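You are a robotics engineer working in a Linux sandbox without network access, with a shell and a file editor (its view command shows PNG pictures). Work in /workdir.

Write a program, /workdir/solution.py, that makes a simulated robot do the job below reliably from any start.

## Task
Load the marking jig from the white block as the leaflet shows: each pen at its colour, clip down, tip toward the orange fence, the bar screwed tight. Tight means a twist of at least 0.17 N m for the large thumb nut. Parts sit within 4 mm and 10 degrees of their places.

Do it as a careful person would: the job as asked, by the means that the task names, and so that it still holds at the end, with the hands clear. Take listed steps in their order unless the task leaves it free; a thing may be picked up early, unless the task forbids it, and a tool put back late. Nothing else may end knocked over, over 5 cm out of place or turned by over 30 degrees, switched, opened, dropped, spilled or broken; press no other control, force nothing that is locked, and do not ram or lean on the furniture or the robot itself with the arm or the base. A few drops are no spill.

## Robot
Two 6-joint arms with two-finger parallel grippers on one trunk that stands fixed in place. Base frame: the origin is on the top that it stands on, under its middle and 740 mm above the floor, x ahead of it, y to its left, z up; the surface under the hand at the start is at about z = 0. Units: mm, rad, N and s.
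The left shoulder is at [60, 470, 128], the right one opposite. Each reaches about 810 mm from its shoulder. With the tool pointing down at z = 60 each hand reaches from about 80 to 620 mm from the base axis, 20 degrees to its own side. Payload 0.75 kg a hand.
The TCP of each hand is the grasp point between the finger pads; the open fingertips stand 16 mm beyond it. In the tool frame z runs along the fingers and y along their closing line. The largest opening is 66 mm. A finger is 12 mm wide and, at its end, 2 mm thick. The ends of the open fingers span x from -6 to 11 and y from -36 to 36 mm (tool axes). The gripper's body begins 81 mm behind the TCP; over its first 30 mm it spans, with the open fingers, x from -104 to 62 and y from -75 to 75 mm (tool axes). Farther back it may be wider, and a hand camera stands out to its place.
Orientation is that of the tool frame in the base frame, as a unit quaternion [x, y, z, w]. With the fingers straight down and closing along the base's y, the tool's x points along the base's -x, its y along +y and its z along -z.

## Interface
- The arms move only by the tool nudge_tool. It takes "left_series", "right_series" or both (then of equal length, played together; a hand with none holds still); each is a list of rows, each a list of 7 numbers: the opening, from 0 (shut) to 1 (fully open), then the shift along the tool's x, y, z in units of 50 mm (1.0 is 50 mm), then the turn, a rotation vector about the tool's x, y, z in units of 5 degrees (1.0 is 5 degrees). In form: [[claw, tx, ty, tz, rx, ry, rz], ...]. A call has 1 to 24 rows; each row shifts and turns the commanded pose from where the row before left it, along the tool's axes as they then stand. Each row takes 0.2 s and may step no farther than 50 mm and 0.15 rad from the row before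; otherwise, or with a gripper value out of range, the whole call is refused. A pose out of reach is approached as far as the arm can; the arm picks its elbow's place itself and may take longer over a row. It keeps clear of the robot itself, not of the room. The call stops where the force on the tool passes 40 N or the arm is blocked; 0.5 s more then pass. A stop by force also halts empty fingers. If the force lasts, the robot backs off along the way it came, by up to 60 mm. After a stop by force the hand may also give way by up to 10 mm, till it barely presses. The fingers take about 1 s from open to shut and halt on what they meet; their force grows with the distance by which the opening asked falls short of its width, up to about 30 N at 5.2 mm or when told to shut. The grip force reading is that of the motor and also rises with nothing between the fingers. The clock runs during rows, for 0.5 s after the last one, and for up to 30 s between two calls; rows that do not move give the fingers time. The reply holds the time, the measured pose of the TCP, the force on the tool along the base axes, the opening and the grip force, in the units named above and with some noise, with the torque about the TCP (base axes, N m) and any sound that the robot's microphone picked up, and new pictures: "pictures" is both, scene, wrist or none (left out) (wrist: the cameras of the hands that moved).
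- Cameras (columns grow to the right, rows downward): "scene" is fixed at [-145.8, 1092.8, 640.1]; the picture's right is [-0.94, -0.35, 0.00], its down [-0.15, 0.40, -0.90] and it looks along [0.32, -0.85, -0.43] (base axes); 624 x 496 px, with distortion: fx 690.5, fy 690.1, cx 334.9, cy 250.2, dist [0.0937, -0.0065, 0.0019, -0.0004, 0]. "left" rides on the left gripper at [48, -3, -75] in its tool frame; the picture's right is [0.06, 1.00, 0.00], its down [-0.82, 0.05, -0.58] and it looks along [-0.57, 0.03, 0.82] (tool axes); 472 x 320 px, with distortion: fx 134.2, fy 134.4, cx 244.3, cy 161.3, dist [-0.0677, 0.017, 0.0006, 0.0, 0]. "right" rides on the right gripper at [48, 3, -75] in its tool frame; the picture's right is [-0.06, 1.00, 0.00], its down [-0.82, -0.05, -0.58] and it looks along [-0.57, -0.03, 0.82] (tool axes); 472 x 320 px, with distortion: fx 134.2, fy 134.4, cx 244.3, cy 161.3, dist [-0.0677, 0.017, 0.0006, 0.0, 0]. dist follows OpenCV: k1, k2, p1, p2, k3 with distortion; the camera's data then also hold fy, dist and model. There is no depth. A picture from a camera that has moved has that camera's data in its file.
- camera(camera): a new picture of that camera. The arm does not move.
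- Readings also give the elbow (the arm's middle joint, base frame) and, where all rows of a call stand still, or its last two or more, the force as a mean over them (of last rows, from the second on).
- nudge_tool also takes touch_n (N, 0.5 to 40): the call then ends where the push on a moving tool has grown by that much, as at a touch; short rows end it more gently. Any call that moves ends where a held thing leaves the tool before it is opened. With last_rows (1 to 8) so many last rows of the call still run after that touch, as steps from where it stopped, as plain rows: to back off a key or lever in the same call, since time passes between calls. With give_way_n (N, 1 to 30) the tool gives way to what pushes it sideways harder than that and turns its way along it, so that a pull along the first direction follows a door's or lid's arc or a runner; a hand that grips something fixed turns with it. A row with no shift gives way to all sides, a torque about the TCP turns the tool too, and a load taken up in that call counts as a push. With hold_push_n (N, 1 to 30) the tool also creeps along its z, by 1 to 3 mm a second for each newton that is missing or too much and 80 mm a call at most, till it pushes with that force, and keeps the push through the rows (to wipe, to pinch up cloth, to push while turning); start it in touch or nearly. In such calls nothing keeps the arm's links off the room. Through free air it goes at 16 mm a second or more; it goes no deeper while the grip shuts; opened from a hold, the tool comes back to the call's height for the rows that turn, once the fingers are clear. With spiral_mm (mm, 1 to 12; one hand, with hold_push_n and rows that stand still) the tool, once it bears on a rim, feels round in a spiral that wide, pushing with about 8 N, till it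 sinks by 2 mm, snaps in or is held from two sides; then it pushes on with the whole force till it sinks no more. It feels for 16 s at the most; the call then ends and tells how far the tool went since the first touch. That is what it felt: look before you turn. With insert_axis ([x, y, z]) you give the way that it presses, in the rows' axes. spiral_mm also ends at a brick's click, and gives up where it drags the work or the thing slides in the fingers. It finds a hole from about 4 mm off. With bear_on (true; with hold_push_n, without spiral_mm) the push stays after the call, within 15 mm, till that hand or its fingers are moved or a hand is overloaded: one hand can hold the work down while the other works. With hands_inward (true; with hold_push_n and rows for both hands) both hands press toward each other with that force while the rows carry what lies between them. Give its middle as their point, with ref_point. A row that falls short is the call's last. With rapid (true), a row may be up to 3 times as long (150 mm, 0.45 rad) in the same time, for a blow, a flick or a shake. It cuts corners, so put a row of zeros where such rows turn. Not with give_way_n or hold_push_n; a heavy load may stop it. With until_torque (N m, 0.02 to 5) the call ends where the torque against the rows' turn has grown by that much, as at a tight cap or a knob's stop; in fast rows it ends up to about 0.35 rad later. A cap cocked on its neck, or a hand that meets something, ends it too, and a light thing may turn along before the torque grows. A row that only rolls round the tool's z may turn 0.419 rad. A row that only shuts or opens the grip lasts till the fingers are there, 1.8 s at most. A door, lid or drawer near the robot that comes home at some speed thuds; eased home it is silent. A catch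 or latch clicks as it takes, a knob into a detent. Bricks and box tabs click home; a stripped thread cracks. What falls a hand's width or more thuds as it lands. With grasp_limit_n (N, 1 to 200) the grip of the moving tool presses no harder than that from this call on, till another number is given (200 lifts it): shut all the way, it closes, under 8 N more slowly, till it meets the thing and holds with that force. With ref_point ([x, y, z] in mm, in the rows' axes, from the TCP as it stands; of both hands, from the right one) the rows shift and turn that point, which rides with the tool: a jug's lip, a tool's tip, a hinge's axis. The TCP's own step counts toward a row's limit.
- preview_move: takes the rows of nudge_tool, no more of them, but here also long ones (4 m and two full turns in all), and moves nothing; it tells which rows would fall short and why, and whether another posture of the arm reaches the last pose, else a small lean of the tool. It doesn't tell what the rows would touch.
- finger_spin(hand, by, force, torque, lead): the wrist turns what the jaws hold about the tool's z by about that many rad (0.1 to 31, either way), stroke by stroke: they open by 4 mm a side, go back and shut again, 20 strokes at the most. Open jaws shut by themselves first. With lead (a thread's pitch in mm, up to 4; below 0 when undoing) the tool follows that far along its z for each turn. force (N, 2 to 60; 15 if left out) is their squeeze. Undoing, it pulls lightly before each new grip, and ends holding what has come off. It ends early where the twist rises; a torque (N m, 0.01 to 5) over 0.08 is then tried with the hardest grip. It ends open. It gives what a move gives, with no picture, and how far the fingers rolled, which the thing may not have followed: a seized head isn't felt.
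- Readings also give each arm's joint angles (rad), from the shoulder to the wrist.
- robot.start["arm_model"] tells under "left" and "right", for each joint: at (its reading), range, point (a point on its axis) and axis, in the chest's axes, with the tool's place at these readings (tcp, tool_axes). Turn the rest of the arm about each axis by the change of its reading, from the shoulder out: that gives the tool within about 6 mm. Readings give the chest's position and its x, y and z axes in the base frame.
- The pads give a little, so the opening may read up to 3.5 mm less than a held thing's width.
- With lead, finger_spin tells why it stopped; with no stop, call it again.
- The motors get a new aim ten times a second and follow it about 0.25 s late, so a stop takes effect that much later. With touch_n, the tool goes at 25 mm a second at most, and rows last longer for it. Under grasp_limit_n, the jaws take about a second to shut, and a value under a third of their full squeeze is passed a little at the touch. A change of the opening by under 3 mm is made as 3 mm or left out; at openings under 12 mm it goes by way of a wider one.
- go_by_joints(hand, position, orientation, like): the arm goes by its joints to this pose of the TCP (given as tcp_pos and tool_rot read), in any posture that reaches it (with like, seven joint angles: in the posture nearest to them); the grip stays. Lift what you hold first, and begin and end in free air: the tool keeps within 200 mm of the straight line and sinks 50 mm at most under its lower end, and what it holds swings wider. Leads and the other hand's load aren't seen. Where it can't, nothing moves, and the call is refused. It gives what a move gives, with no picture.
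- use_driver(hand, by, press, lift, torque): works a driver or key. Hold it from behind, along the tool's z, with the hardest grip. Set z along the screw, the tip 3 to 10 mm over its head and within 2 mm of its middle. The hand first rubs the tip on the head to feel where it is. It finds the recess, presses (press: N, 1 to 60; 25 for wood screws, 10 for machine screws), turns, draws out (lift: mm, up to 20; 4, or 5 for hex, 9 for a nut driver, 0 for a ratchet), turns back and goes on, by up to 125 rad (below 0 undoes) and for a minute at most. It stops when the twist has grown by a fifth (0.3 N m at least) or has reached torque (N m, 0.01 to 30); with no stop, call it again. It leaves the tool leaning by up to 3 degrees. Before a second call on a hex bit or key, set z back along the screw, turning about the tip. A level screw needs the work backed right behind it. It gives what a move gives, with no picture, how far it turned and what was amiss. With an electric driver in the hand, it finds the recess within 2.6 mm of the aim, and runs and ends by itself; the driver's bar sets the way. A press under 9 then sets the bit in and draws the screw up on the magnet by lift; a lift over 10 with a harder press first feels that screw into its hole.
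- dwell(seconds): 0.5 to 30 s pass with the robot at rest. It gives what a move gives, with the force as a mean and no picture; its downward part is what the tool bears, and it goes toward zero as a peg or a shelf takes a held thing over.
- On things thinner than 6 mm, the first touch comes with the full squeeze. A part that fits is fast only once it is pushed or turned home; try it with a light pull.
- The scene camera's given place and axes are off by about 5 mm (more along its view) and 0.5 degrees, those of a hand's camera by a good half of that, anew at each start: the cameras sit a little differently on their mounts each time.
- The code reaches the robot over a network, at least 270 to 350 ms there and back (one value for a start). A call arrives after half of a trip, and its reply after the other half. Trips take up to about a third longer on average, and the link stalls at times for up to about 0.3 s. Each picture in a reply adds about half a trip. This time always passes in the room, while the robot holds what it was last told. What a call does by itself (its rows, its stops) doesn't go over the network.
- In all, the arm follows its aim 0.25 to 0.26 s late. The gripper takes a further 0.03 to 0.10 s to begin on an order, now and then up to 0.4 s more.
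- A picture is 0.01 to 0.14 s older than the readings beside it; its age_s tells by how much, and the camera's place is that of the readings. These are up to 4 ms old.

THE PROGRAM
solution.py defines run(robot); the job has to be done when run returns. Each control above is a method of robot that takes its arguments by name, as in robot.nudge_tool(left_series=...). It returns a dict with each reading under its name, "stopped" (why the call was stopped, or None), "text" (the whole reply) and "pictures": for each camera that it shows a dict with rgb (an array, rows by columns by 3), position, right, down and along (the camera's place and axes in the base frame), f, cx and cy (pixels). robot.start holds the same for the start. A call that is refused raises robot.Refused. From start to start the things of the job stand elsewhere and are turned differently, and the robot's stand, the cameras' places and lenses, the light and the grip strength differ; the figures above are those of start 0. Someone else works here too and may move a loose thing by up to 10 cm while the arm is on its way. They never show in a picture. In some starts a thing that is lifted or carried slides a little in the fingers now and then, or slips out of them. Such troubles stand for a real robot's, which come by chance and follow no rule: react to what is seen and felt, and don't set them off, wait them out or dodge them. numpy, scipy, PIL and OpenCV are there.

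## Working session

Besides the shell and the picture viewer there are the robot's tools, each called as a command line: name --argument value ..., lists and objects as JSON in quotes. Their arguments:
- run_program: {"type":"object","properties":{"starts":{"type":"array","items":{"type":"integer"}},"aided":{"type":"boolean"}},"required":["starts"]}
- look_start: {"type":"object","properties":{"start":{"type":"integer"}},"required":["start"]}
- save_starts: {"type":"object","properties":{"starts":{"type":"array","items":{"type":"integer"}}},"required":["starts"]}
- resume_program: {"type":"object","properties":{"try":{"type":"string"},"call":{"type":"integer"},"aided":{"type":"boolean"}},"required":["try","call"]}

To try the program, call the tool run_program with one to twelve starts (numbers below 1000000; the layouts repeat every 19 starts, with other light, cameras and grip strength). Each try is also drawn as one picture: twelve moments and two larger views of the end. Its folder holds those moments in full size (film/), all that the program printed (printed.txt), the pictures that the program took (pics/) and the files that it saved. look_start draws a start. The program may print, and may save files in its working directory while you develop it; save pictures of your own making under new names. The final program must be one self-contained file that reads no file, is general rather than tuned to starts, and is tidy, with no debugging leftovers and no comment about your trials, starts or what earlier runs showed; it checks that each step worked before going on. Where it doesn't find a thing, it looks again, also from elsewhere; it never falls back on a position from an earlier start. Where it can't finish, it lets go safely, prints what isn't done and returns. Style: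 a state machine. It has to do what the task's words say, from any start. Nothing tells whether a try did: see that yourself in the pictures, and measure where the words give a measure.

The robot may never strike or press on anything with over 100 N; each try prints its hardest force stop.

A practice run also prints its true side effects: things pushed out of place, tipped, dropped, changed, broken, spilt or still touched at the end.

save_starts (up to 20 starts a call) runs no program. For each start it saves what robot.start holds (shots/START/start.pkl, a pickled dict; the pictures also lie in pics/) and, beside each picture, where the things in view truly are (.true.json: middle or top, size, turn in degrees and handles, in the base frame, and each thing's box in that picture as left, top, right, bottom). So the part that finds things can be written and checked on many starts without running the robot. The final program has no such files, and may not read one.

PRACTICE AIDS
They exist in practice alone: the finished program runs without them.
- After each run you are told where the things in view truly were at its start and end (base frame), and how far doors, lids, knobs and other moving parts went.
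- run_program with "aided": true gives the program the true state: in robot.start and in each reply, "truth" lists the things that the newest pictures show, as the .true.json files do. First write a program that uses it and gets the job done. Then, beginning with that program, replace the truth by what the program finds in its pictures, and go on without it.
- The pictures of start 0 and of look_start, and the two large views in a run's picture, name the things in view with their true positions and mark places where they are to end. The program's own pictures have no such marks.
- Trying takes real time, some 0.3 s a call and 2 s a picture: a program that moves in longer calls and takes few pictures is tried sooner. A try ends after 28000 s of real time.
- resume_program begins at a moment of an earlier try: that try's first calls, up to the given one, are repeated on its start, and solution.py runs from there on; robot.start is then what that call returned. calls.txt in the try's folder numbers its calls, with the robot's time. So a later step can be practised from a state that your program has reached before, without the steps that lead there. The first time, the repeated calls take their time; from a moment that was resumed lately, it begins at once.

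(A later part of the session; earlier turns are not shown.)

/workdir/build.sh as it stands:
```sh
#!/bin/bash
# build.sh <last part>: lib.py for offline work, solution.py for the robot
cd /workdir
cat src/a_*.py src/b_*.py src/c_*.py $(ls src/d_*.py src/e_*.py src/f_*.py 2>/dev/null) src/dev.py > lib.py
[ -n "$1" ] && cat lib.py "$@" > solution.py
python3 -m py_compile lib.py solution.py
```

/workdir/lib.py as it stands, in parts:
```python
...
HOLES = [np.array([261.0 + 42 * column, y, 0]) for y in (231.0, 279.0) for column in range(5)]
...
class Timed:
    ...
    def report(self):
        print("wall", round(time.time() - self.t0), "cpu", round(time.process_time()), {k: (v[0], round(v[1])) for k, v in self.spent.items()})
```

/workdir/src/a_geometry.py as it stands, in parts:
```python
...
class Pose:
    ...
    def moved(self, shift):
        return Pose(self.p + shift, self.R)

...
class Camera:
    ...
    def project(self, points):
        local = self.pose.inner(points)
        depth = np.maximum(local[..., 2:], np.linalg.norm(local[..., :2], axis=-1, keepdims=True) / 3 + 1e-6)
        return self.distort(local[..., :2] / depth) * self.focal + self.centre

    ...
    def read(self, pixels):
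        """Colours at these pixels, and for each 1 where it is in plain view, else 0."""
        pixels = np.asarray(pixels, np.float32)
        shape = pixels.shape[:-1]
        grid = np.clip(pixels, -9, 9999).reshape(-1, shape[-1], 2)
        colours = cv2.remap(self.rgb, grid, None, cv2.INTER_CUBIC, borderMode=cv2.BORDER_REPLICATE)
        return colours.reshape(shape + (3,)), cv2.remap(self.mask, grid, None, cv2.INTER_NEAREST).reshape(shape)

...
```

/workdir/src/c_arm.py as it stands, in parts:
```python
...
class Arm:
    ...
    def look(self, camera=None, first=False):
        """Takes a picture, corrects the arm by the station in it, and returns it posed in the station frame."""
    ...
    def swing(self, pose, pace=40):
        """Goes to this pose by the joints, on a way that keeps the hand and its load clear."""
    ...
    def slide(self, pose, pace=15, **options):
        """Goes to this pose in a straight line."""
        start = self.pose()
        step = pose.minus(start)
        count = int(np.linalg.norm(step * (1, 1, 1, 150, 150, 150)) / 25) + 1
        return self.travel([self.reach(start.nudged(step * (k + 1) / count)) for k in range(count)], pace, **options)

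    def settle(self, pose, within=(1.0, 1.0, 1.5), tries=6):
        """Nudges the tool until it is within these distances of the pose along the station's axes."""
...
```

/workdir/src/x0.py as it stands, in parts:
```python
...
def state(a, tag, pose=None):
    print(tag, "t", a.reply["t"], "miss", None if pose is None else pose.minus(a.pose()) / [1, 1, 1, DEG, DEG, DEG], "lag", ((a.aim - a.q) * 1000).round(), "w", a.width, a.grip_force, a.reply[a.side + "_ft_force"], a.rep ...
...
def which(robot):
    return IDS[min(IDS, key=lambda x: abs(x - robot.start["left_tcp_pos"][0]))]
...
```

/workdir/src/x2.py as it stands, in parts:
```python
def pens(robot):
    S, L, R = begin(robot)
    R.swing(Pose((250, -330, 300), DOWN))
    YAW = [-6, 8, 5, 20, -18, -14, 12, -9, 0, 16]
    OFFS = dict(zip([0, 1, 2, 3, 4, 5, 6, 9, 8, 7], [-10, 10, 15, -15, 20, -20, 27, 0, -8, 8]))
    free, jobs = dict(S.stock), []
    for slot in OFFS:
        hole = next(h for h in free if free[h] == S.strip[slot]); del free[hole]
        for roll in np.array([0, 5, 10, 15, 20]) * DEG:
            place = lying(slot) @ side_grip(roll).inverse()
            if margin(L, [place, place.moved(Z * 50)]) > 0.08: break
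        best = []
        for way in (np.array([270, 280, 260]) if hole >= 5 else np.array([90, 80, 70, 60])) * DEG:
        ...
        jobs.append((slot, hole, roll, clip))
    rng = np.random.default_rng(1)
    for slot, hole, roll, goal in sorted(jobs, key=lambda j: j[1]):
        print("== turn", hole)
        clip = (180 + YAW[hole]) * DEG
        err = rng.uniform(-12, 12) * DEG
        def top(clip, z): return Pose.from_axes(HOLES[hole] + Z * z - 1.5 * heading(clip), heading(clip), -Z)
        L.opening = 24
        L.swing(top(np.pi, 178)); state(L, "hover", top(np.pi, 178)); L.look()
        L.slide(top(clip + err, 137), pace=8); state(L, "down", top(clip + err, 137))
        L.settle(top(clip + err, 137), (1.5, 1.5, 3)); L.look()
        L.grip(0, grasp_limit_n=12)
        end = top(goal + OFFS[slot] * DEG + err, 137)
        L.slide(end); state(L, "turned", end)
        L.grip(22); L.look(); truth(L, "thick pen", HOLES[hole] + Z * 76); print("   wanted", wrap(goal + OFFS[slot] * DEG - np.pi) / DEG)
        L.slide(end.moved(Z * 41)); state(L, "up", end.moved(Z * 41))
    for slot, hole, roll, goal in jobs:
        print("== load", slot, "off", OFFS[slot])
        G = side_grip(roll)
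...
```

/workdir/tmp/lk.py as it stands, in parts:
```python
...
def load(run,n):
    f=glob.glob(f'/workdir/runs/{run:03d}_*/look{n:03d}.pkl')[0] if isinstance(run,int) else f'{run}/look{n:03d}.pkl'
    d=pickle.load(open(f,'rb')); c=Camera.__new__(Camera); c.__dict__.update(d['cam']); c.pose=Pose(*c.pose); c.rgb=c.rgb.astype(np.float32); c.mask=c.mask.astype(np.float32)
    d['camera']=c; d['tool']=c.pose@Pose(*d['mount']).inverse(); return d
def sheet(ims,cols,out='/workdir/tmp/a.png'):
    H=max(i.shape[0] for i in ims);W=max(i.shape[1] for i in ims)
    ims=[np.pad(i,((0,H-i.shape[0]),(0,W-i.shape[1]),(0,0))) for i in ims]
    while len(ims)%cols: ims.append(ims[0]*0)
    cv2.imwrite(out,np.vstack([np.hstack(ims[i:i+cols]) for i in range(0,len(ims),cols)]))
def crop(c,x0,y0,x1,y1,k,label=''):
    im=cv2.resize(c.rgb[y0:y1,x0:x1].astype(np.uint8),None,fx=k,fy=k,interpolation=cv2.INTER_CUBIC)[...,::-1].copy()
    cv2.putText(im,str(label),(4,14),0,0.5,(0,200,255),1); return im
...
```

```bash
cd /workdir && python3 - <<'E'
p='src/x2.py'; s=open(p).read()
s=s.replace("def pens(robot):","def pens(robot, n):")
s=s.replace("[-10, 10, 15, -15, 20, -20, 27, 0, -8, 8]))","{3: [15, -15, 20, -20, 25, -25, 32, 15, -15, 8], 5: [-20, 20, -25, 25, -32, 40, -12, -20, 20, 0]}.get(n, [0] * 10)))")
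s=s.replace("""        L.swing(top(np.pi, 178)); state(L, "hover", top(np.pi, 178)); L.look()
""","""        L.swing(top(np.pi, 168).moved(X * 45)); L.look()
        L.slide(top(np.pi, 170)); L.look()
        L.slide(top(np.pi, 120), pace=8); L.look()
""")
s=s.replace("""state(L, "down", top(clip + err, 137))""","")
s=s.replace("""L.settle(top(clip + err, 137), (1.5, 1.5, 3)); L.look()""","L.look()")
open(p,'w').write(s)
E
cat > src/x6.py <<'E'
def run(robot):
    n = which(robot); robot = Timed(robot)
    try:
        pens(robot, n)
    finally:
        robot.report()
        print("\n" * 3 + "." * 1500)
E
./build.sh src/x0.py src/x2.py src/x6.py
```

```text
(no output)
```

run_program --starts '[3,5,14,2]' --aided true

```text
start 3: the program ran to its end; ended at 732 s after 322 calls; force stops 0; side effects: none; picture: runs/012_start3/film.png
truly, at the start (base frame, mm): thick pen middle [301.0, 231.0, 76.0], turned 8.0 degrees; thick pen middle [259.0, 280.0, 76.0], turned -14.0 degrees; thick pen middle [385.0, 230.0, 76.0], turned 20.0 degrees; thick pen middle [385.0, 279.0, 76.0], turned 0.0 degrees; thick pen middle [259.0, 231.0, 76.0], turned -6.0 degrees; thick pen middle [301.0, 279.0, 76.0], turned 12.0 degrees; thick pen middle [427.0, 232.0, 76.0], turned -18.0 degrees; thick pen middle [343.0, 231.0, 76.0], turned 5.0 degrees; thick pen middle [427.0, 278.0, 76.0], turned 16.0 degrees; thick pen middle [343.0, 279.0, 76.0], turned -9.0 degrees; clamp bar middle [460.0, 0.0, 22.0], turned -90.0 degrees; large thumb nut middle [310.0, -217.0, 16.0], turned -152.0 degrees; large thumb nut middle [111.0, -116.0, 8.0], turned 168.0 degrees; pen grip middle [405.0, -445.0, 33.0], turned -70.0 degrees; ink refill middle [404.0, -386.0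, 52.0], turned -90.0 degrees; pen grip middle [355.0, -445.0, 33.0], turned -90.0 degrees
truly, at the end (base frame, mm): thick pen middle [311.0, 117.0, 27.0], turned 90.0 degrees; thick pen middle [314.0, 65.0, 27.0], turned 90.0 degrees; thick pen middle [312.0, 91.0, 27.0], turned 90.0 degrees; thick pen middle [311.0, 13.0, 29.0], turned 84.0 degrees; thick pen middle [312.0, 39.0, 27.0], turned 90.0 degrees; thick pen middle [312.0, -39.0, 29.0], turned 84.0 degrees; thick pen middle [312.0, -13.0, 27.0], turned -90.0 degrees; thick pen middle [313.0, -65.0, 27.0], turned 90.0 degrees; thick pen middle [312.0, -91.0, 27.0], turned -90.0 degrees; thick pen middle [313.0, -117.0, 27.0], turned 90.0 degrees; clamp bar middle [460.0, 0.0, 22.0], turned -90.0 degrees; large thumb nut middle [310.0, -217.0, 16.0], turned -152.0 degrees; large thumb nut middle [111.0, -116.0, 8.0], turned 168.0 degrees; ink refill middle [354.0, -386.0, 52.0], turned -90.0 degrees; pen grip middle [255.0, -445.0, 33.0], turned -80.0 degrees; leaflet middle [596.0, 66.0, 133.0], turned -93.0 degrees
9 miss [-0.44 -0.41 -0.46  0.27  0.27 -0.01] lag [ -2.  10. -10.  -1.   7.  -1.] w 10.6 33.3 [0.0, -1.6, 6.7] None
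look 111 left t=716 n=797 good=0.63 tool [0.11 0.11 0.04] [ 0.03 -0.03 -0.  ] sd [0.11 0.08 0.05]
      truth {'centre': [313.0, -65.0, 27.0], 'yaw': 91.0, 'tilt': 90, 'foot_top_z': [18.0, 36.0]}
open t 719.5 miss [ 0.44 -1.31  5.16 -0.28 -0.01  0.07] lag [ -3.   1. -11.  -4.   7.   1.] w 17.6 0.2 [-0.1, -0.1, 1.4] None
look 112 left t=722 n=816 good=0.68 tool [-0.15 -0.28  0.39] [ 0.07  0.06 -0.04] sd [0.19 0.11 0.09]
      truth {'centre': [313.0, -65.0, 27.0], 'yaw': 90.0, 'tilt': 90, 'foot_top_z': [18.0, 35.0]}
look 113 left t=731 n=1001 good=0.71 tool [0.3  0.6  0.57] [-0.22 -0.07 -0.05] sd [0.27 0.18 0.08]
[[-0.   -0.09 -0.01 -0.01 -0.   -0.  ]
 [ 0.    0.01  0.    0.    0.    0.01]] [-9.75  0.91  0.54  0.    0.   -0.   -0.   -0.04  0.    0.29  0.49  0.54 -0.   -0.   -0.  ]
wall 897 cpu 103 {'go_by_joints': (2, 2), 'nudge_tool': (207, 654), 'camera': (113, 135)}



............................................................................................................................................................................................................................................................................................................................................................................................................................................................................................................................................................................................................................................................................................................................................................................................................................................................................................................................................................................................................................................................................................................................................................................................................................................................................................................................................................................................................................................................................................................................................................

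start 5: the program ran to its end; ended at 681 s after 312 calls; force stops 0; side effects: none; picture: runs/012_start5/film.png
truly, at the start (base frame, mm): thick pen middle [251.0, 281.0, 76.0], turned 8.0 degrees; thick pen middle [209.0, 330.0, 76.0], turned -14.0 degrees; thick pen middle [335.0, 280.0, 76.0], turned 20.0 degrees; thick pen middle [335.0, 329.0, 76.0], turned 0.0 degrees; thick pen middle [209.0, 281.0, 76.0], turned -6.0 degrees; thick pen middle [251.0, 329.0, 76.0], turned 12.0 degrees; thick pen middle [377.0, 282.0, 76.0], turned -18.0 degrees; thick pen middle [293.0, 281.0, 76.0], turned 5.0 degrees; thick pen middle [377.0, 328.0, 76.0], turned 16.0 degrees; thick pen middle [293.0, 329.0, 76.0], turned -9.0 degrees; clamp bar middle [375.0, 67.0, 20.0], turned -81.0 degrees; large thumb nut middle [402.0, -142.0, 8.0], turned -86.0 degrees; large thumb nut middle [107.0, 81.0, 8.0], turned -75.0 degrees; pen grip middle [355.0, -395.0, 33.0], turned -70.0 degrees; ink refill middle [354.0, -336.0, 52.0], turned -90.0 degrees; pen grip middle [305.0, -395.0, 33.0], turned -90.0 degrees
truly, at the end (base frame, mm): thick pen middle [262.0, 167.0, 27.0], turned -90.0 degrees; thick pen middle [262.0, 115.0, 27.0], turned -90.0 degrees; thick pen middle [263.0, 141.0, 27.0], turned 90.0 degrees; thick pen middle [261.0, 63.0, 27.0], turned -90.0 degrees; thick pen middle [261.0, 89.0, 29.0], turned 84.0 degrees; thick pen middle [261.0, 11.0, 27.0], turned 90.0 degrees; thick pen middle [263.0, 37.0, 29.0], turned 85.0 degrees; thick pen middle [262.0, -15.0, 27.0], turned -90.0 degrees; thick pen middle [263.0, -41.0, 27.0], turned 90.0 degrees; thick pen middle [262.0, -67.0, 27.0], turned -90.0 degrees; clamp bar middle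 [375.0, 67.0, 20.0], turned -81.0 degrees; large thumb nut middle [402.0, -142.0, 8.0], turned -86.0 degrees; large thumb nut middle [107.0, 81.0, 8.0], turned -75.0 degrees; ink refill middle [254.0, -336.0, 52.0], turned -90.0 degrees; ink refill middle [304.0, -336.0, 52.0], turned -90.0 degrees; leaflet middle [537.0, 48.0, 133.0], turned -88.0 degrees
0.42 -1.12  0.2   0.36  0.25] lag [ -1.  -0. -10.   5.  11.  -1.] w 10.5 21.7 [-2.4, 4.1, 3.1] None
look 111 left t=665 n=670 good=0.51 tool [ 0.13  0.3  -1.02] [ 0.04  0.03 -0.13] sd [0.12 0.1  0.05]
      truth {'centre': [262.0, -14.0, 27.0], 'yaw': -15.0, 'tilt': 90, 'foot_top_z': [18.0, 36.0]}
open t 668.4 miss [-0.3  -1.26  3.12 -0.23  0.23  0.3 ] lag [-1. -8. -9.  4.  9. -1.] w 18.4 0.0 [-1.3, 2.3, 1.2] None
look 112 left t=670 n=776 good=0.53 tool [-0.09 -0.32  0.84] [ 0.01 -0.03  0.01] sd [0.24 0.13 0.09]
      truth {'centre': [262.0, -15.0, 27.0], 'yaw': -90.0, 'tilt': 90, 'foot_top_z': [18.0, 35.0]}
look 113 left t=680 n=891 good=0.62 tool [ 0.04  1.97 -0.08] [ 0.05 -0.4   0.08] sd [0.28 0.18 0.08]
[[-0.   -0.1  -0.02 -0.    0.01 -0.  ]
 [ 0.   -0.01 -0.    0.    0.01  0.  ]] [ 51.95 -49.76   0.55   0.     0.01  -0.01  -0.01   0.02   0.06   0.17   1.78  -0.14   0.    -0.01   0.  ]
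wall 844 cpu 100 {'go_by_joints': (2, 2), 'nudge_tool': (197, 604), 'camera': (113, 135)}



............................................................................................................................................................................................................................................................................................................................................................................................................................................................................................................................................................................................................................................................................................................................................................................................................................................................................................................................................................................................................................................................................................................................................................................................................................................................................................................................................................................................................................................................................................................................................................

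start 14: the program ran to its end; ended at 704 s after 315 calls; force stops 0; side effects: none; picture: runs/012_start14/film.png
truly, at the start (base frame, mm): thick pen middle [301.0, 231.0, 76.0], turned 8.0 degrees; thick pen middle [259.0, 280.0, 76.0], turned -14.0 degrees; thick pen middle [385.0, 230.0, 76.0], turned 20.0 degrees; thick pen middle [385.0, 279.0, 76.0], turned 0.0 degrees; thick pen middle [259.0, 231.0, 76.0], turned -6.0 degrees; thick pen middle [301.0, 279.0, 76.0], turned 12.0 degrees; thick pen middle [427.0, 232.0, 76.0], turned -18.0 degrees; thick pen middle [343.0, 231.0, 76.0], turned 5.0 degrees; thick pen middle [427.0, 278.0, 76.0], turned 16.0 degrees; thick pen middle [343.0, 279.0, 76.0], turned -9.0 degrees; clamp bar middle [460.0, 0.0, 22.0], turned -90.0 degrees; large thumb nut middle [178.0, -192.0, 8.0], turned -41.0 degrees; large thumb nut middle [247.0, -297.0, 8.0], turned -171.0 degrees; leaflet middle [609.0, 6.0, 133.0], turned -86.0 degrees; ink refill middle [304.0, -386.0, 52.0], turned -90.0 degrees; ink refill middle [254.0, -386.0, 52.0], turned -90.0 degrees
truly, at the end (base frame, mm): thick pen middle [310.0, 117.0, 27.0], turned -90.0 degrees; thick pen middle [313.0, 65.0, 27.0], turned 90.0 degrees; thick pen middle [313.0, 91.0, 27.0], turned -90.0 degrees; thick pen middle [313.0, 13.0, 27.0], turned 90.0 degrees; thick pen middle [314.0, 39.0, 27.0], turned -90.0 degrees; thick pen middle [312.0, -39.0, 27.0], turned 90.0 degrees; thick pen middle [311.0, -13.0, 27.0], turned 90.0 degrees; thick pen middle [311.0, -65.0, 27.0], turned -90.0 degrees; thick pen middle [311.0, -91.0, 27.0], turned -90.0 degrees; thick pen middle [312.0, -117.0, 27.0], turned -90.0 degrees; clamp bar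 middle [460.0, 0.0, 22.0], turned -90.0 degrees; large thumb nut middle [178.0, -192.0, 8.0], turned -41.0 degrees; large thumb nut middle [247.0, -297.0, 8.0], turned -171.0 degrees; ink refill middle [254.0, -386.0, 52.0], turned -90.0 degrees; ink refill middle [304.0, -386.0, 52.0], turned -90.0 degrees; ink refill middle [354.0, -386.0, 52.0], turned -90.0 degrees
aced t 687.2 miss [-0.09  0.07  0.46 -0.01  0.19 -0.  ] lag [ 1. -1.  9.  2. -7.  6.] w 10.6 23.9 [0.0, -2.4, 7.1] None
look 111 left t=687 n=661 good=0.57 tool [-0.03  0.09  0.24] [0.03 0.07 0.01] sd [0.11 0.08 0.05]
      truth {'centre': [311.0, -65.0, 27.0], 'yaw': -133.0, 'tilt': 90, 'foot_top_z': [18.0, 35.0]}
open t 690.7 miss [ 1.01 -0.94  4.65 -0.45 -0.07  0.06] lag [-0. -7.  5. -0. -5.  6.] w 17.5 0.0 [0.5, -2.6, 3.8] None
look 112 left t=693 n=799 good=0.63 tool [-0.27 -0.16  0.16] [-0.03 -0.    0.  ] sd [0.2  0.11 0.08]
      truth {'centre': [311.0, -65.0, 27.0], 'yaw': -90.0, 'tilt': 90, 'foot_top_z': [19.0, 35.0]}
look 113 left t=703 n=909 good=0.67 tool [0.58 0.71 0.19] [-0.16 -0.3  -0.08] sd [0.27 0.17 0.08]
[[-0.   -0.1  -0.01 -0.   -0.01 -0.  ]
 [ 0.   -0.    0.01  0.    0.    0.01]] [ 6.27  0.33  0.35  0.01  0.   -0.   -0.02  0.03 -0.01  0.59  0.63  0.13 -0.   -0.   -0.  ]
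wall 853 cpu 100 {'go_by_joints': (2, 2), 'nudge_tool': (200, 613), 'camera': (113, 136)}



............................................................................................................................................................................................................................................................................................................................................................................................................................................................................................................................................................................................................................................................................................................................................................................................................................................................................................................................................................................................................................................................................................................................................................................................................................................................................................................................................................................................................................................................................................................................................................

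start 2: the program ran to its end; ended at 720 s after 322 calls; force stops 0; side effects: none; picture: runs/012_start2/film.png
truly, at the start (base frame, mm): thick pen middle [301.0, 331.0, 76.0], turned 8.0 degrees; thick pen middle [259.0, 380.0, 76.0], turned -14.0 degrees; thick pen middle [385.0, 330.0, 76.0], turned 20.0 degrees; thick pen middle [385.0, 379.0, 76.0], turned 0.0 degrees; thick pen middle [259.0, 331.0, 76.0], turned -6.0 degrees; thick pen middle [301.0, 379.0, 76.0], turned 12.0 degrees; thick pen middle [427.0, 332.0, 76.0], turned -18.0 degrees; thick pen middle [343.0, 331.0, 76.0], turned 5.0 degrees; thick pen middle [427.0, 378.0, 76.0], turned 16.0 degrees; thick pen middle [343.0, 379.0, 76.0], turned -9.0 degrees; clamp bar middle [460.0, 100.0, 22.0], turned -90.0 degrees; large thumb nut middle [94.0, -58.0, 8.0], turned -146.0 degrees; large thumb nut middle [194.0, 86.0, 8.0], turned -110.0 degrees; pen grip middle [405.0, -345.0, 33.0], turned -70.0 degrees; pen grip middle [355.0, -345.0, 33.0], turned -90.0 degrees; pen grip middle [305.0, -345.0, 33.0], turned -60.0 degrees
truly, at the end (base frame, mm): thick pen middle [310.0, 217.0, 27.0], turned 90.0 degrees; thick pen middle [311.0, 165.0, 27.0], turned 90.0 degrees; thick pen middle [311.0, 191.0, 27.0], turned -90.0 degrees; thick pen middle [309.0, 113.0, 27.0], turned -90.0 degrees; thick pen middle [311.0, 139.0, 27.0], turned 90.0 degrees; thick pen middle [313.0, 61.0, 27.0], turned -90.0 degrees; thick pen middle [310.0, 87.0, 27.0], turned 90.0 degrees; thick pen middle [311.0, 35.0, 27.0], turned 90.0 degrees; thick pen middle [313.0, 9.0, 27.0], turned -90.0 degrees; thick pen middle [311.0, -17.0, 27.0], turned 90.0 degrees; clamp bar middle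 [460.0, 100.0, 22.0], turned -90.0 degrees; large thumb nut middle [94.0, -58.0, 8.0], turned -146.0 degrees; large thumb nut middle [194.0, 86.0, 8.0], turned -110.0 degrees; ink refill middle [254.0, -286.0, 52.0], turned -90.0 degrees; ink refill middle [354.0, -286.0, 52.0], turned -90.0 degrees; pen grip middle [255.0, -345.0, 33.0], turned -80.0 degrees
miss [ 1.07  0.17 -1.83  0.12  0.01  0.18] lag [ 3.  3. -1. -7. -1.  9.] w 10.4 30.7 [-0.4, 0.2, 6.0] None
look 111 left t=705 n=811 good=0.61 tool [-0.19 -0.12  0.29] [-0.01 -0.11 -0.01] sd [0.11 0.08 0.05]
      truth {'centre': [311.0, 35.0, 28.0], 'yaw': -176.0, 'tilt': 92, 'foot_top_z': [18.0, 38.0]}
open t 707.7 miss [ 1.68 -0.64  1.76 -0.3   0.06  0.17] lag [ 2. -5. -2. -5. -1.  6.] w 17.4 0.0 [-0.8, 2.1, 1.6] None
look 112 left t=710 n=829 good=0.64 tool [0.39 0.03 0.5 ] [-0.03  0.17  0.04] sd [0.18 0.12 0.08]
      truth {'centre': [311.0, 35.0, 27.0], 'yaw': 90.0, 'tilt': 90, 'foot_top_z': [18.0, 35.0]}
look 113 left t=720 n=1050 good=0.69 tool [0.68 1.41 0.37] [-0.41 -0.06 -0.01] sd [0.26 0.17 0.08]
[[-0.   -0.09 -0.01 -0.01 -0.    0.  ]
 [ 0.   -0.    0.    0.    0.    0.01]] [  2.   -96.94  -0.58  -0.02  -0.    -0.01   0.06   0.02   0.04   0.66   1.22   0.48  -0.01  -0.    -0.  ]
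wall 886 cpu 107 {'go_by_joints': (2, 2), 'nudge_tool': (207, 638), 'camera': (113, 138)}



............................................................................................................................................................................................................................................................................................................................................................................................................................................................................................................................................................................................................................................................................................................................................................................................................................................................................................................................................................................................................................................................................................................................................................................................................................................................................................................................................................................................................................................................................................................................................................
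```

```bash
cd /workdir; python3 - <<'E'
import re,ast
for s in (3,5,14,2):
    t=open(f'runs/012_start{s}/printed.txt').read()
    jobs={int(l.split()[1]):l.split() for l in t.split('\n') if l.startswith('job')}
    print('start',s)
    for part in t.split('== load ')[1:]:
        slot=int(part.split()[0]); off=part.split()[2]
        tr=[ast.literal_eval(x) for x in re.findall(r'truth (\{.*\})',part)]
        want=(float(jobs[slot][5])+180+180)%360-180
        print(slot,'off',off,'actual',round((tr[0]['yaw']-want+180)%360-180),[(x['centre'],x['tilt'],x['foot_top_z']) for x in tr[1:]], re.findall(r'placed t \S+ miss (\[.*?\])',part))
E
```

```text
start 3
0 off 15 actual 14 [([312.0, 117.0, 38.0], 89, [28.0, 48.0]), ([311.0, 117.0, 29.0], 87, [16.0, 42.0]), ([311.0, 117.0, 27.0], 90, [18.0, 35.0])] ['[ 0.43 -0.08 -3.04  0.1   0.08  0.27]']
1 off -15 actual -15 [([311.0, 91.0, 34.0], 90, [24.0, 44.0]), ([312.0, 91.0, 27.0], 89, [17.0, 38.0]), ([312.0, 91.0, 27.0], 90, [18.0, 35.0])] ['[-1.03  1.13 -4.26  0.95  0.28 -0.58]']
2 off 20 actual 21 [([312.0, 65.0, 36.0], 89, [25.0, 46.0]), ([314.0, 65.0, 29.0], 87, [15.0, 42.0]), ([314.0, 65.0, 27.0], 90, [18.0, 35.0])] ['[-1.28 -0.73 -3.82 -0.55  0.35  0.31]']
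3 off -20 actual -20 [([311.0, 40.0, 34.0], 91, [23.0, 45.0]), ([312.0, 38.0, 28.0], 90, [18.0, 38.0]), ([313.0, 39.0, 27.0], 90, [18.0, 35.0])] ['[-0.81  1.45 -3.03  0.56  0.2  -0.54]']
4 off 25 actual 25 [([310.0, 13.0, 40.0], 89, [28.0, 51.0]), ([311.0, 13.0, 30.0], 87, [16.0, 43.0]), ([311.0, 13.0, 29.0], 88, [16.0, 42.0])] ['[-0.64 -0.56 -3.08  0.02  0.01  0.21]']
5 off -25 actual -22 [([312.0, -12.0, 39.0], 90, [28.0, 49.0]), ([312.0, -12.0, 30.0], 86, [15.0, 44.0]), ([312.0, -13.0, 27.0], 90, [18.0, 35.0])] ['[-0.48  0.26 -2.48  0.35  0.14 -0.1 ]']
6 off 32 actual 29 [([311.0, -39.0, 38.0], 90, [28.0, 49.0]), ([312.0, -39.0, 29.0], 87, [15.0, 43.0]), ([313.0, -39.0, 29.0], 88, [16.0, 42.0])] ['[-0.06 -1.17 -3.39 -0.53  0.35  0.5 ]']
9 off 15 actual 15 [([312.0, -117.0, 46.0], 90, [36.0, 56.0]), ([312.0, -117.0, 29.0], 87, [16.0, 41.0]), ([313.0, -117.0, 27.0], 90, [18.0, 35.0])] ['[-0.32 -0.82 -3.42  0.23  0.2   0.18]']
8 off -15 actual -15 [([312.0, -91.0, 39.0], 90, [30.0, 49.0]), ([312.0, -91.0, 28.0], 89, [17.0, 39.0]), ([312.0, -91.0, 27.0], 90, [18.0, 35.0])] ['[ 1.05  0.67 -2.54  0.71  0.23  0.03]']
7 off 8 actual 8 [([312.0, -65.0, 38.0], 90, [29.0, 47.0]), ([313.0, -65.0, 27.0], 90, [18.0, 36.0]), ([313.0, -65.0, 27.0], 90, [18.0, 35.0])] ['[-0.44 -0.41 -0.46  0.27  0.27 -0.01]']
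start 5
0 off -20 actual -17 [([261.0, 167.0, 37.0], 90, [27.0, 47.0]), ([262.0, 166.0, 28.0], 90, [18.0, 38.0]), ([262.0, 167.0, 27.0], 90, [18.0, 35.0])] ['[-0.64  1.97 -1.4   0.38  0.29 -0.3 ]']
1 off 20 actual 19 [([262.0, 141.0, 38.0], 91, [27.0, 49.0]), ([263.0, 141.0, 29.0], 86, [15.0, 43.0]), ([263.0, 141.0, 27.0], 90, [18.0, 35.0])] ['[-1.83 -0.2  -3.58 -0.07  0.55  0.08]']
2 off -25 actual -25 [([262.0, 116.0, 39.0], 90, [29.0, 50.0]), ([263.0, 113.0, 30.0], 90, [20.0, 41.0]), ([262.0, 115.0, 27.0], 90, [18.0, 35.0])] ['[-0.2   2.55 -3.79  0.38  0.12  0.02]']
3 off 25 actual 28 [([261.0, 88.0, 40.0], 90, [29.0, 50.0]), ([261.0, 89.0, 30.0], 87, [16.0, 44.0]), ([261.0, 89.0, 29.0], 88, [16.0, 42.0])] ['[-1.2  -0.76 -2.1   0.01  0.08 -0.  ]']
4 off -32 actual -32 [([261.0, 65.0, 39.0], 90, [29.0, 49.0]), ([261.0, 62.0, 31.0], 90, [21.0, 42.0]), ([261.0, 63.0, 27.0], 90, [18.0, 35.0])] ['[-0.12  2.08 -4.3   0.58  0.25 -0.12]']
5 off 40 actual 42 [([262.0, 37.0, 36.0], 91, [26.0, 47.0]), ([263.0, 36.0, 30.0], 87, [16.0, 44.0]), ([263.0, 37.0, 29.0], 88, [16.0, 42.0])] ['[-1.66 -0.8  -4.23 -0.12  0.36  0.06]']
6 off -12 actual -12 [([261.0, 13.0, 38.0], 90, [29.0, 48.0]), ([261.0, 11.0, 31.0], 90, [22.0, 41.0]), ([261.0, 11.0, 27.0], 90, [18.0, 35.0])] ['[ 0.1   0.25 -4.29  0.67  0.32 -0.13]']
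9 off -20 actual -19 [([262.0, -65.0, 36.0], 90, [26.0, 46.0]), ([262.0, -68.0, 31.0], 90, [21.0, 41.0]), ([262.0, -67.0, 27.0], 90, [18.0, 35.0])] ['[-0.11  1.05 -4.24  0.37 -0.07 -0.2 ]']
8 off 20 actual 20 [([263.0, -40.0, 38.0], 90, [28.0, 48.0]), ([263.0, -40.0, 30.0], 89, [18.0, 41.0]), ([263.0, -41.0, 27.0], 90, [18.0, 35.0])] ['[-0.64 -1.61 -3.94  0.05  0.13  0.03]']
7 off 0 actual 0 [([261.0, -14.0, 36.0], 90, [28.0, 45.0]), ([262.0, -14.0, 27.0], 90, [18.0, 36.0]), ([262.0, -15.0, 27.0], 90, [18.0, 35.0])] ['[-0.33 -0.42 -1.12  0.2   0.36  0.25]']
start 14
0 off 0 actual -1 [([310.0, 117.0, 38.0], 90, [30.0, 47.0]), ([310.0, 117.0, 27.0], 90, [19.0, 35.0]), ([310.0, 117.0, 27.0], 90, [18.0, 35.0])] ['[ 0.15  0.05 -1.12  0.12  0.06  0.36]']
1 off 0 actual 0 [([312.0, 91.0, 40.0], 90, [31.0, 48.0]), ([313.0, 91.0, 28.0], 90, [19.0, 36.0]), ([313.0, 91.0, 27.0], 90, [18.0, 35.0])] ['[-1.26 -0.23 -0.57 -0.29  0.1  -0.09]']
2 off 0 actual 0 [([312.0, 66.0, 34.0], 90, [26.0, 43.0]), ([313.0, 65.0, 27.0], 90, [18.0, 35.0]), ([313.0, 65.0, 27.0], 90, [18.0, 35.0])] ['[-0.66 -0.06 -1.25 -0.18  0.29  0.03]']
3 off 0 actual 0 [([314.0, 40.0, 37.0], 90, [29.0, 45.0]), ([314.0, 39.0, 27.0], 90, [18.0, 35.0]), ([314.0, 39.0, 27.0], 90, [18.0, 35.0])] ['[-0.78  0.21  0.48 -0.29  0.18  0.02]']
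4 off 0 actual 0 [([313.0, 14.0, 37.0], 89, [28.0, 46.0]), ([313.0, 13.0, 27.0], 90, [18.0, 36.0]), ([313.0, 13.0, 27.0], 90, [18.0, 35.0])] ['[-0.76  0.51 -1.06 -0.07  0.03 -0.24]']
5 off 0 actual 0 [([311.0, -13.0, 34.0], 90, [26.0, 43.0]), ([311.0, -13.0, 27.0], 90, [18.0, 35.0]), ([311.0, -13.0, 27.0], 90, [18.0, 35.0])] ['[ 0.06  0.1  -1.06  0.2   0.12  0.08]']
6 off 0 actual 0 [([312.0, -38.0, 36.0], 88, [25.0, 47.0]), ([313.0, -39.0, 27.0], 89, [18.0, 37.0]), ([313.0, -39.0, 27.0], 90, [18.0, 35.0])] ['[-0.96  0.07 -0.56  0.06  0.02 -0.25]']
9 off 0 actual 0 [([311.0, -117.0, 41.0], 89, [32.0, 50.0]), ([311.0, -117.0, 27.0], 90, [18.0, 36.0]), ([312.0, -117.0, 27.0], 90, [18.0, 35.0])] ['[-0.17 -0.36 -1.91  0.11  0.22  0.18]']
8 off 0 actual 0 [([312.0, -89.0, 31.0], 89, [22.0, 41.0]), ([311.0, -91.0, 30.0], 89, [20.0, 39.0]), ([311.0, -91.0, 27.0], 90, [18.0, 35.0])] ['[-0.82 -0.36 -2.44  0.   -0.36 -0.09]']
7 off 0 actual 0 [([311.0, -66.0, 36.0], 90, [28.0, 45.0]), ([311.0, -65.0, 27.0], 90, [18.0, 35.0]), ([311.0, -65.0, 27.0], 90, [19.0, 35.0])] ['[-0.09  0.07  0.46 -0.01  0.19 -0.  ]']
start 2
0 off 0 actual -1 [([310.0, 217.0, 37.0], 89, [27.0, 46.0]), ([311.0, 216.0, 28.0], 89, [19.0, 37.0]), ([310.0, 217.0, 27.0], 90, [18.0, 35.0])] ['[-0.21  0.92 -1.56  0.06 -0.06 -0.06]']
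1 off 0 actual 0 [([311.0, 191.0, 38.0], 90, [29.0, 47.0]), ([311.0, 191.0, 27.0], 90, [19.0, 36.0]), ([311.0, 191.0, 27.0], 90, [18.0, 35.0])] ['[-0.21 -0.38 -0.48 -0.25 -0.15 -0.09]']
2 off 0 actual -1 [([311.0, 166.0, 38.0], 89, [28.0, 47.0]), ([311.0, 165.0, 28.0], 90, [19.0, 37.0]), ([311.0, 165.0, 27.0], 90, [18.0, 35.0])] ['[ 0.02  0.31 -0.45  0.31  0.12  0.22]']
3 off 0 actual 6 [([311.0, 140.0, 38.0], 90, [30.0, 47.0]), ([311.0, 139.0, 28.0], 90, [19.0, 36.0]), ([311.0, 139.0, 27.0], 90, [18.0, 35.0])] ['[-0.14 -0.33  0.21 -0.3   0.03 -0.13]']
4 off 0 actual -2 [([309.0, 113.0, 39.0], 89, [29.0, 49.0]), ([309.0, 113.0, 28.0], 89, [18.0, 38.0]), ([309.0, 113.0, 27.0], 90, [18.0, 35.0])] ['[ 0.04 -0.01 -0.85  0.26  0.18 -0.33]']
5 off 0 actual 0 [([310.0, 87.0, 39.0], 90, [30.0, 47.0]), ([310.0, 87.0, 27.0], 90, [18.0, 35.0]), ([310.0, 87.0, 27.0], 90, [18.0, 35.0])] ['[ 0.44  0.35 -0.79  0.25  0.01 -0.24]']
6 off 0 actual -2 [([311.0, 62.0, 36.0], 89, [27.0, 45.0]), ([312.0, 61.0, 27.0], 90, [18.0, 35.0]), ([313.0, 61.0, 27.0], 90, [18.0, 35.0])] ['[-0.76 -0.1  -1.07 -0.06  0.07 -0.12]']
9 off 0 actual 0 [([311.0, -16.0, 36.0], 89, [27.0, 45.0]), ([311.0, -17.0, 27.0], 90, [18.0, 35.0]), ([311.0, -17.0, 27.0], 90, [18.0, 35.0])] ['[ 0.87  0.24 -0.73  0.04  0.05 -0.04]']
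8 off 0 actual 0 [([313.0, 10.0, 38.0], 90, [29.0, 47.0]), ([313.0, 10.0, 28.0], 90, [19.0, 36.0]), ([313.0, 9.0, 27.0], 90, [18.0, 35.0])] ['[-0.45 -0.66 -0.22  0.12 -0.24  0.18]']
7 off 0 actual 0 [([311.0, 36.0, 36.0], 91, [27.0, 46.0]), ([311.0, 35.0, 28.0], 92, [18.0, 38.0]), ([311.0, 35.0, 27.0], 90, [18.0, 35.0])] ['[ 1.07  0.17 -1.83  0.12  0.01  0.18]']
```

View /workdir/runs/012_start3/film.png

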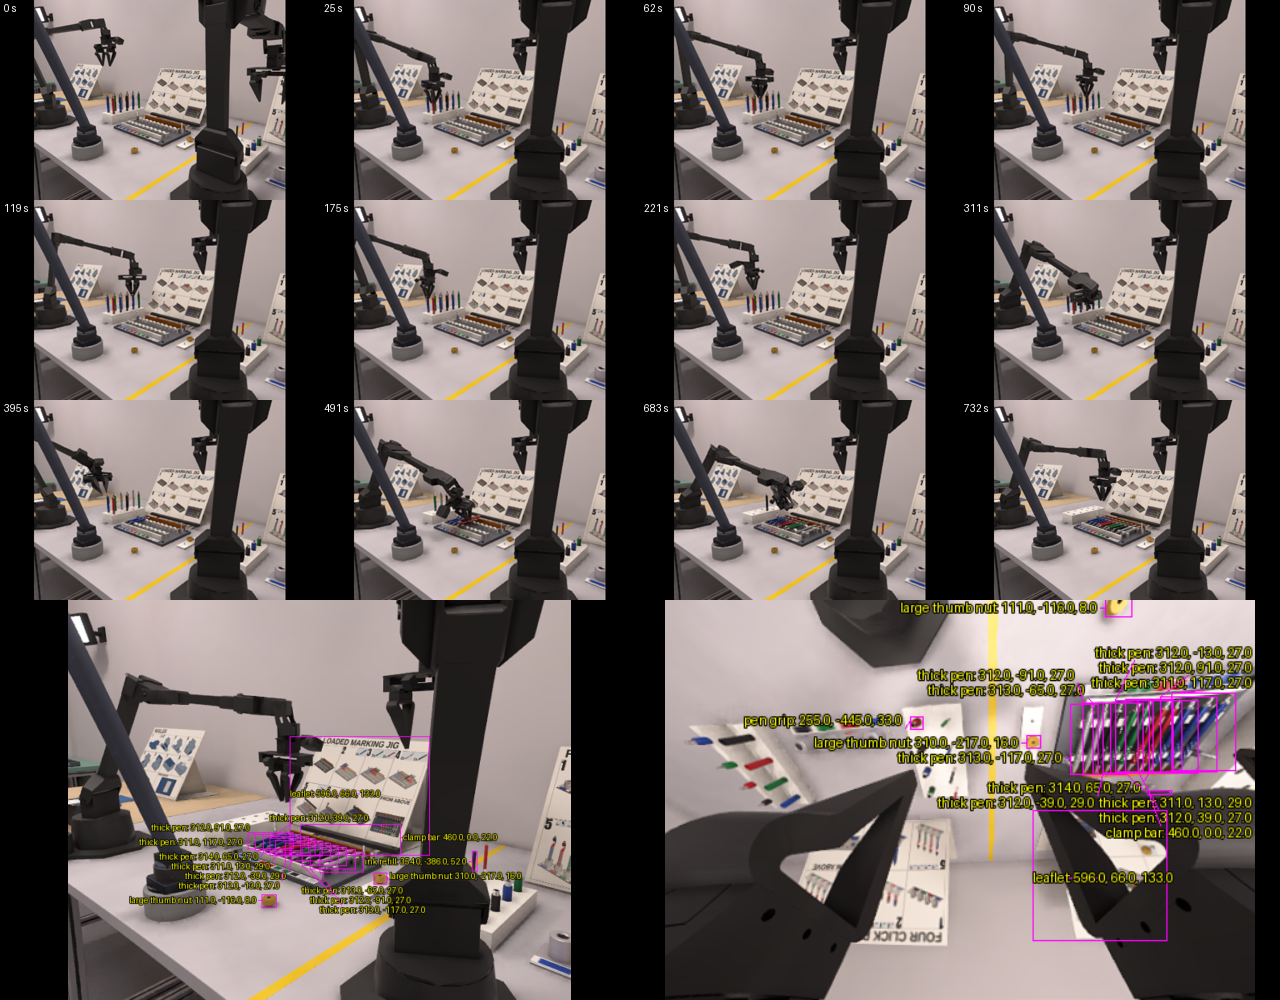

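```bash
cd /workdir && python3 - <<'E'
import sys; sys.path.insert(0,'/workdir/tmp')
from lk import *
ims=[]
for off,dz,(a,b) in ((3,135,(15,15)),(5,120,(38,22))):
  for s in (3,5,14,2):
    run=f'runs/012_start{s}'
    for h in range(10):
        d=load(run,off+5*h); c=d['camera']; u,v=c.project(HOLES[h]+Z*dz).round().astype(int)
        ims.append(crop(c,u-15,v-a,u+15,v+b,4.6,h))
  sheet(ims,10,f'tmp/{"a" if off==3 else "b"}.png'); ims=[]
cv2.imwrite('tmp/a.png',np.vstack([cv2.imread('tmp/a.png'),cv2.imread('tmp/b.png')]))
E
```

```text
(no output)
```

View /workdir/tmp/a.png

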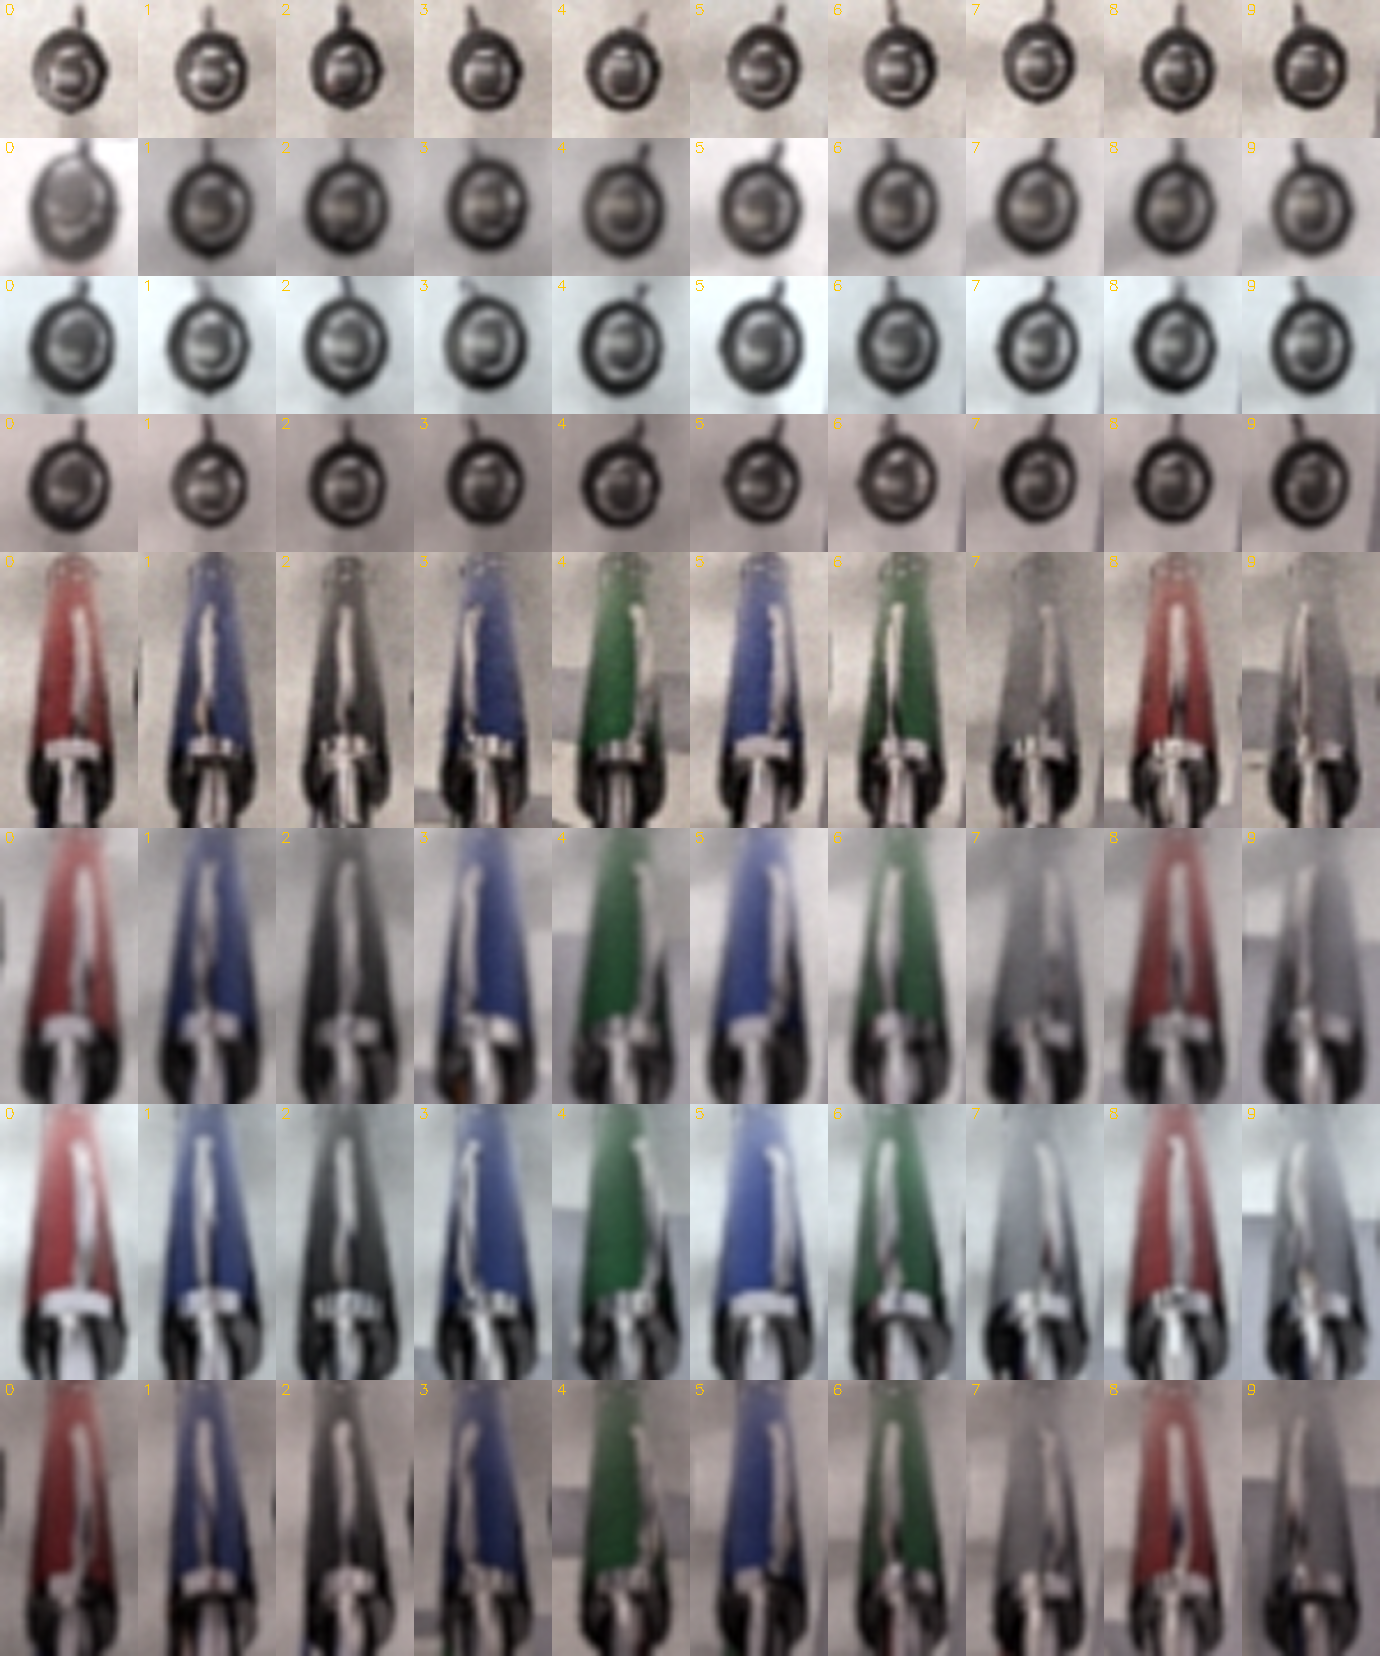

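```bash
cd /workdir && cat > tmp/rect.py <<'E'
import sys; sys.path.insert(0,'/workdir/tmp')
from lk import *
def rect(c,x0,x1,y0,y1,z,k=2.5,grid=20,label=''):
    xs=np.arange(x1,x0,-1/k); ys=np.arange(y1,y0,-1/k)
    P=np.stack(np.meshgrid(xs,ys,[float(z)],indexing='ij'),-1)[:,:,0]
    col,vis=c.read(c.project(P)); im=np.clip(col*(0.6+0.4*vis[...,None]),0,255).astype(np.uint8)[...,::-1].copy()
    for x in range(int(np.ceil(x0/grid))*grid,x1,grid):
        cv2.putText(im,str(x),(0,int((x1-x)*k)+4),0,0.35,(0,0,255),1)
        for y in range(int(np.ceil(y0/grid))*grid,y1,grid): cv2.circle(im,(int((y1-y)*k),int((x1-x)*k)),1,(0,0,255),-1)
    for y in range(int(np.ceil(y0/grid))*grid,y1,grid*2): cv2.putText(im,str(y),(int((y1-y)*k)-12,10),0,0.35,(0,0,255),1)
    cv2.putText(im,str(label),(30,28),0,0.5,(255,0,0),1)
    return im
E
python3 - <<'E'
import sys; sys.path.insert(0,'/workdir/tmp')
from rect import *
ims=[]
for run,n,z in (('runs/008_start18',7,4),('runs/008_start18',5,16),('runs/007_start10',9,4),('runs/007_start10',3,4)):
    ims.append(rect(load(run,n)['camera'],380,530,-190,190,z,2,label=(run,n,z)))
for run,n,z in (('runs/008_start18',13,8),('runs/008_start18',17,8),):
    ims.append(rect(load(run,n)['camera'],240,390,-340,40,z,2,label=(run,n,z)))
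sheet(ims,2)
E
```

```text
(no output)
```

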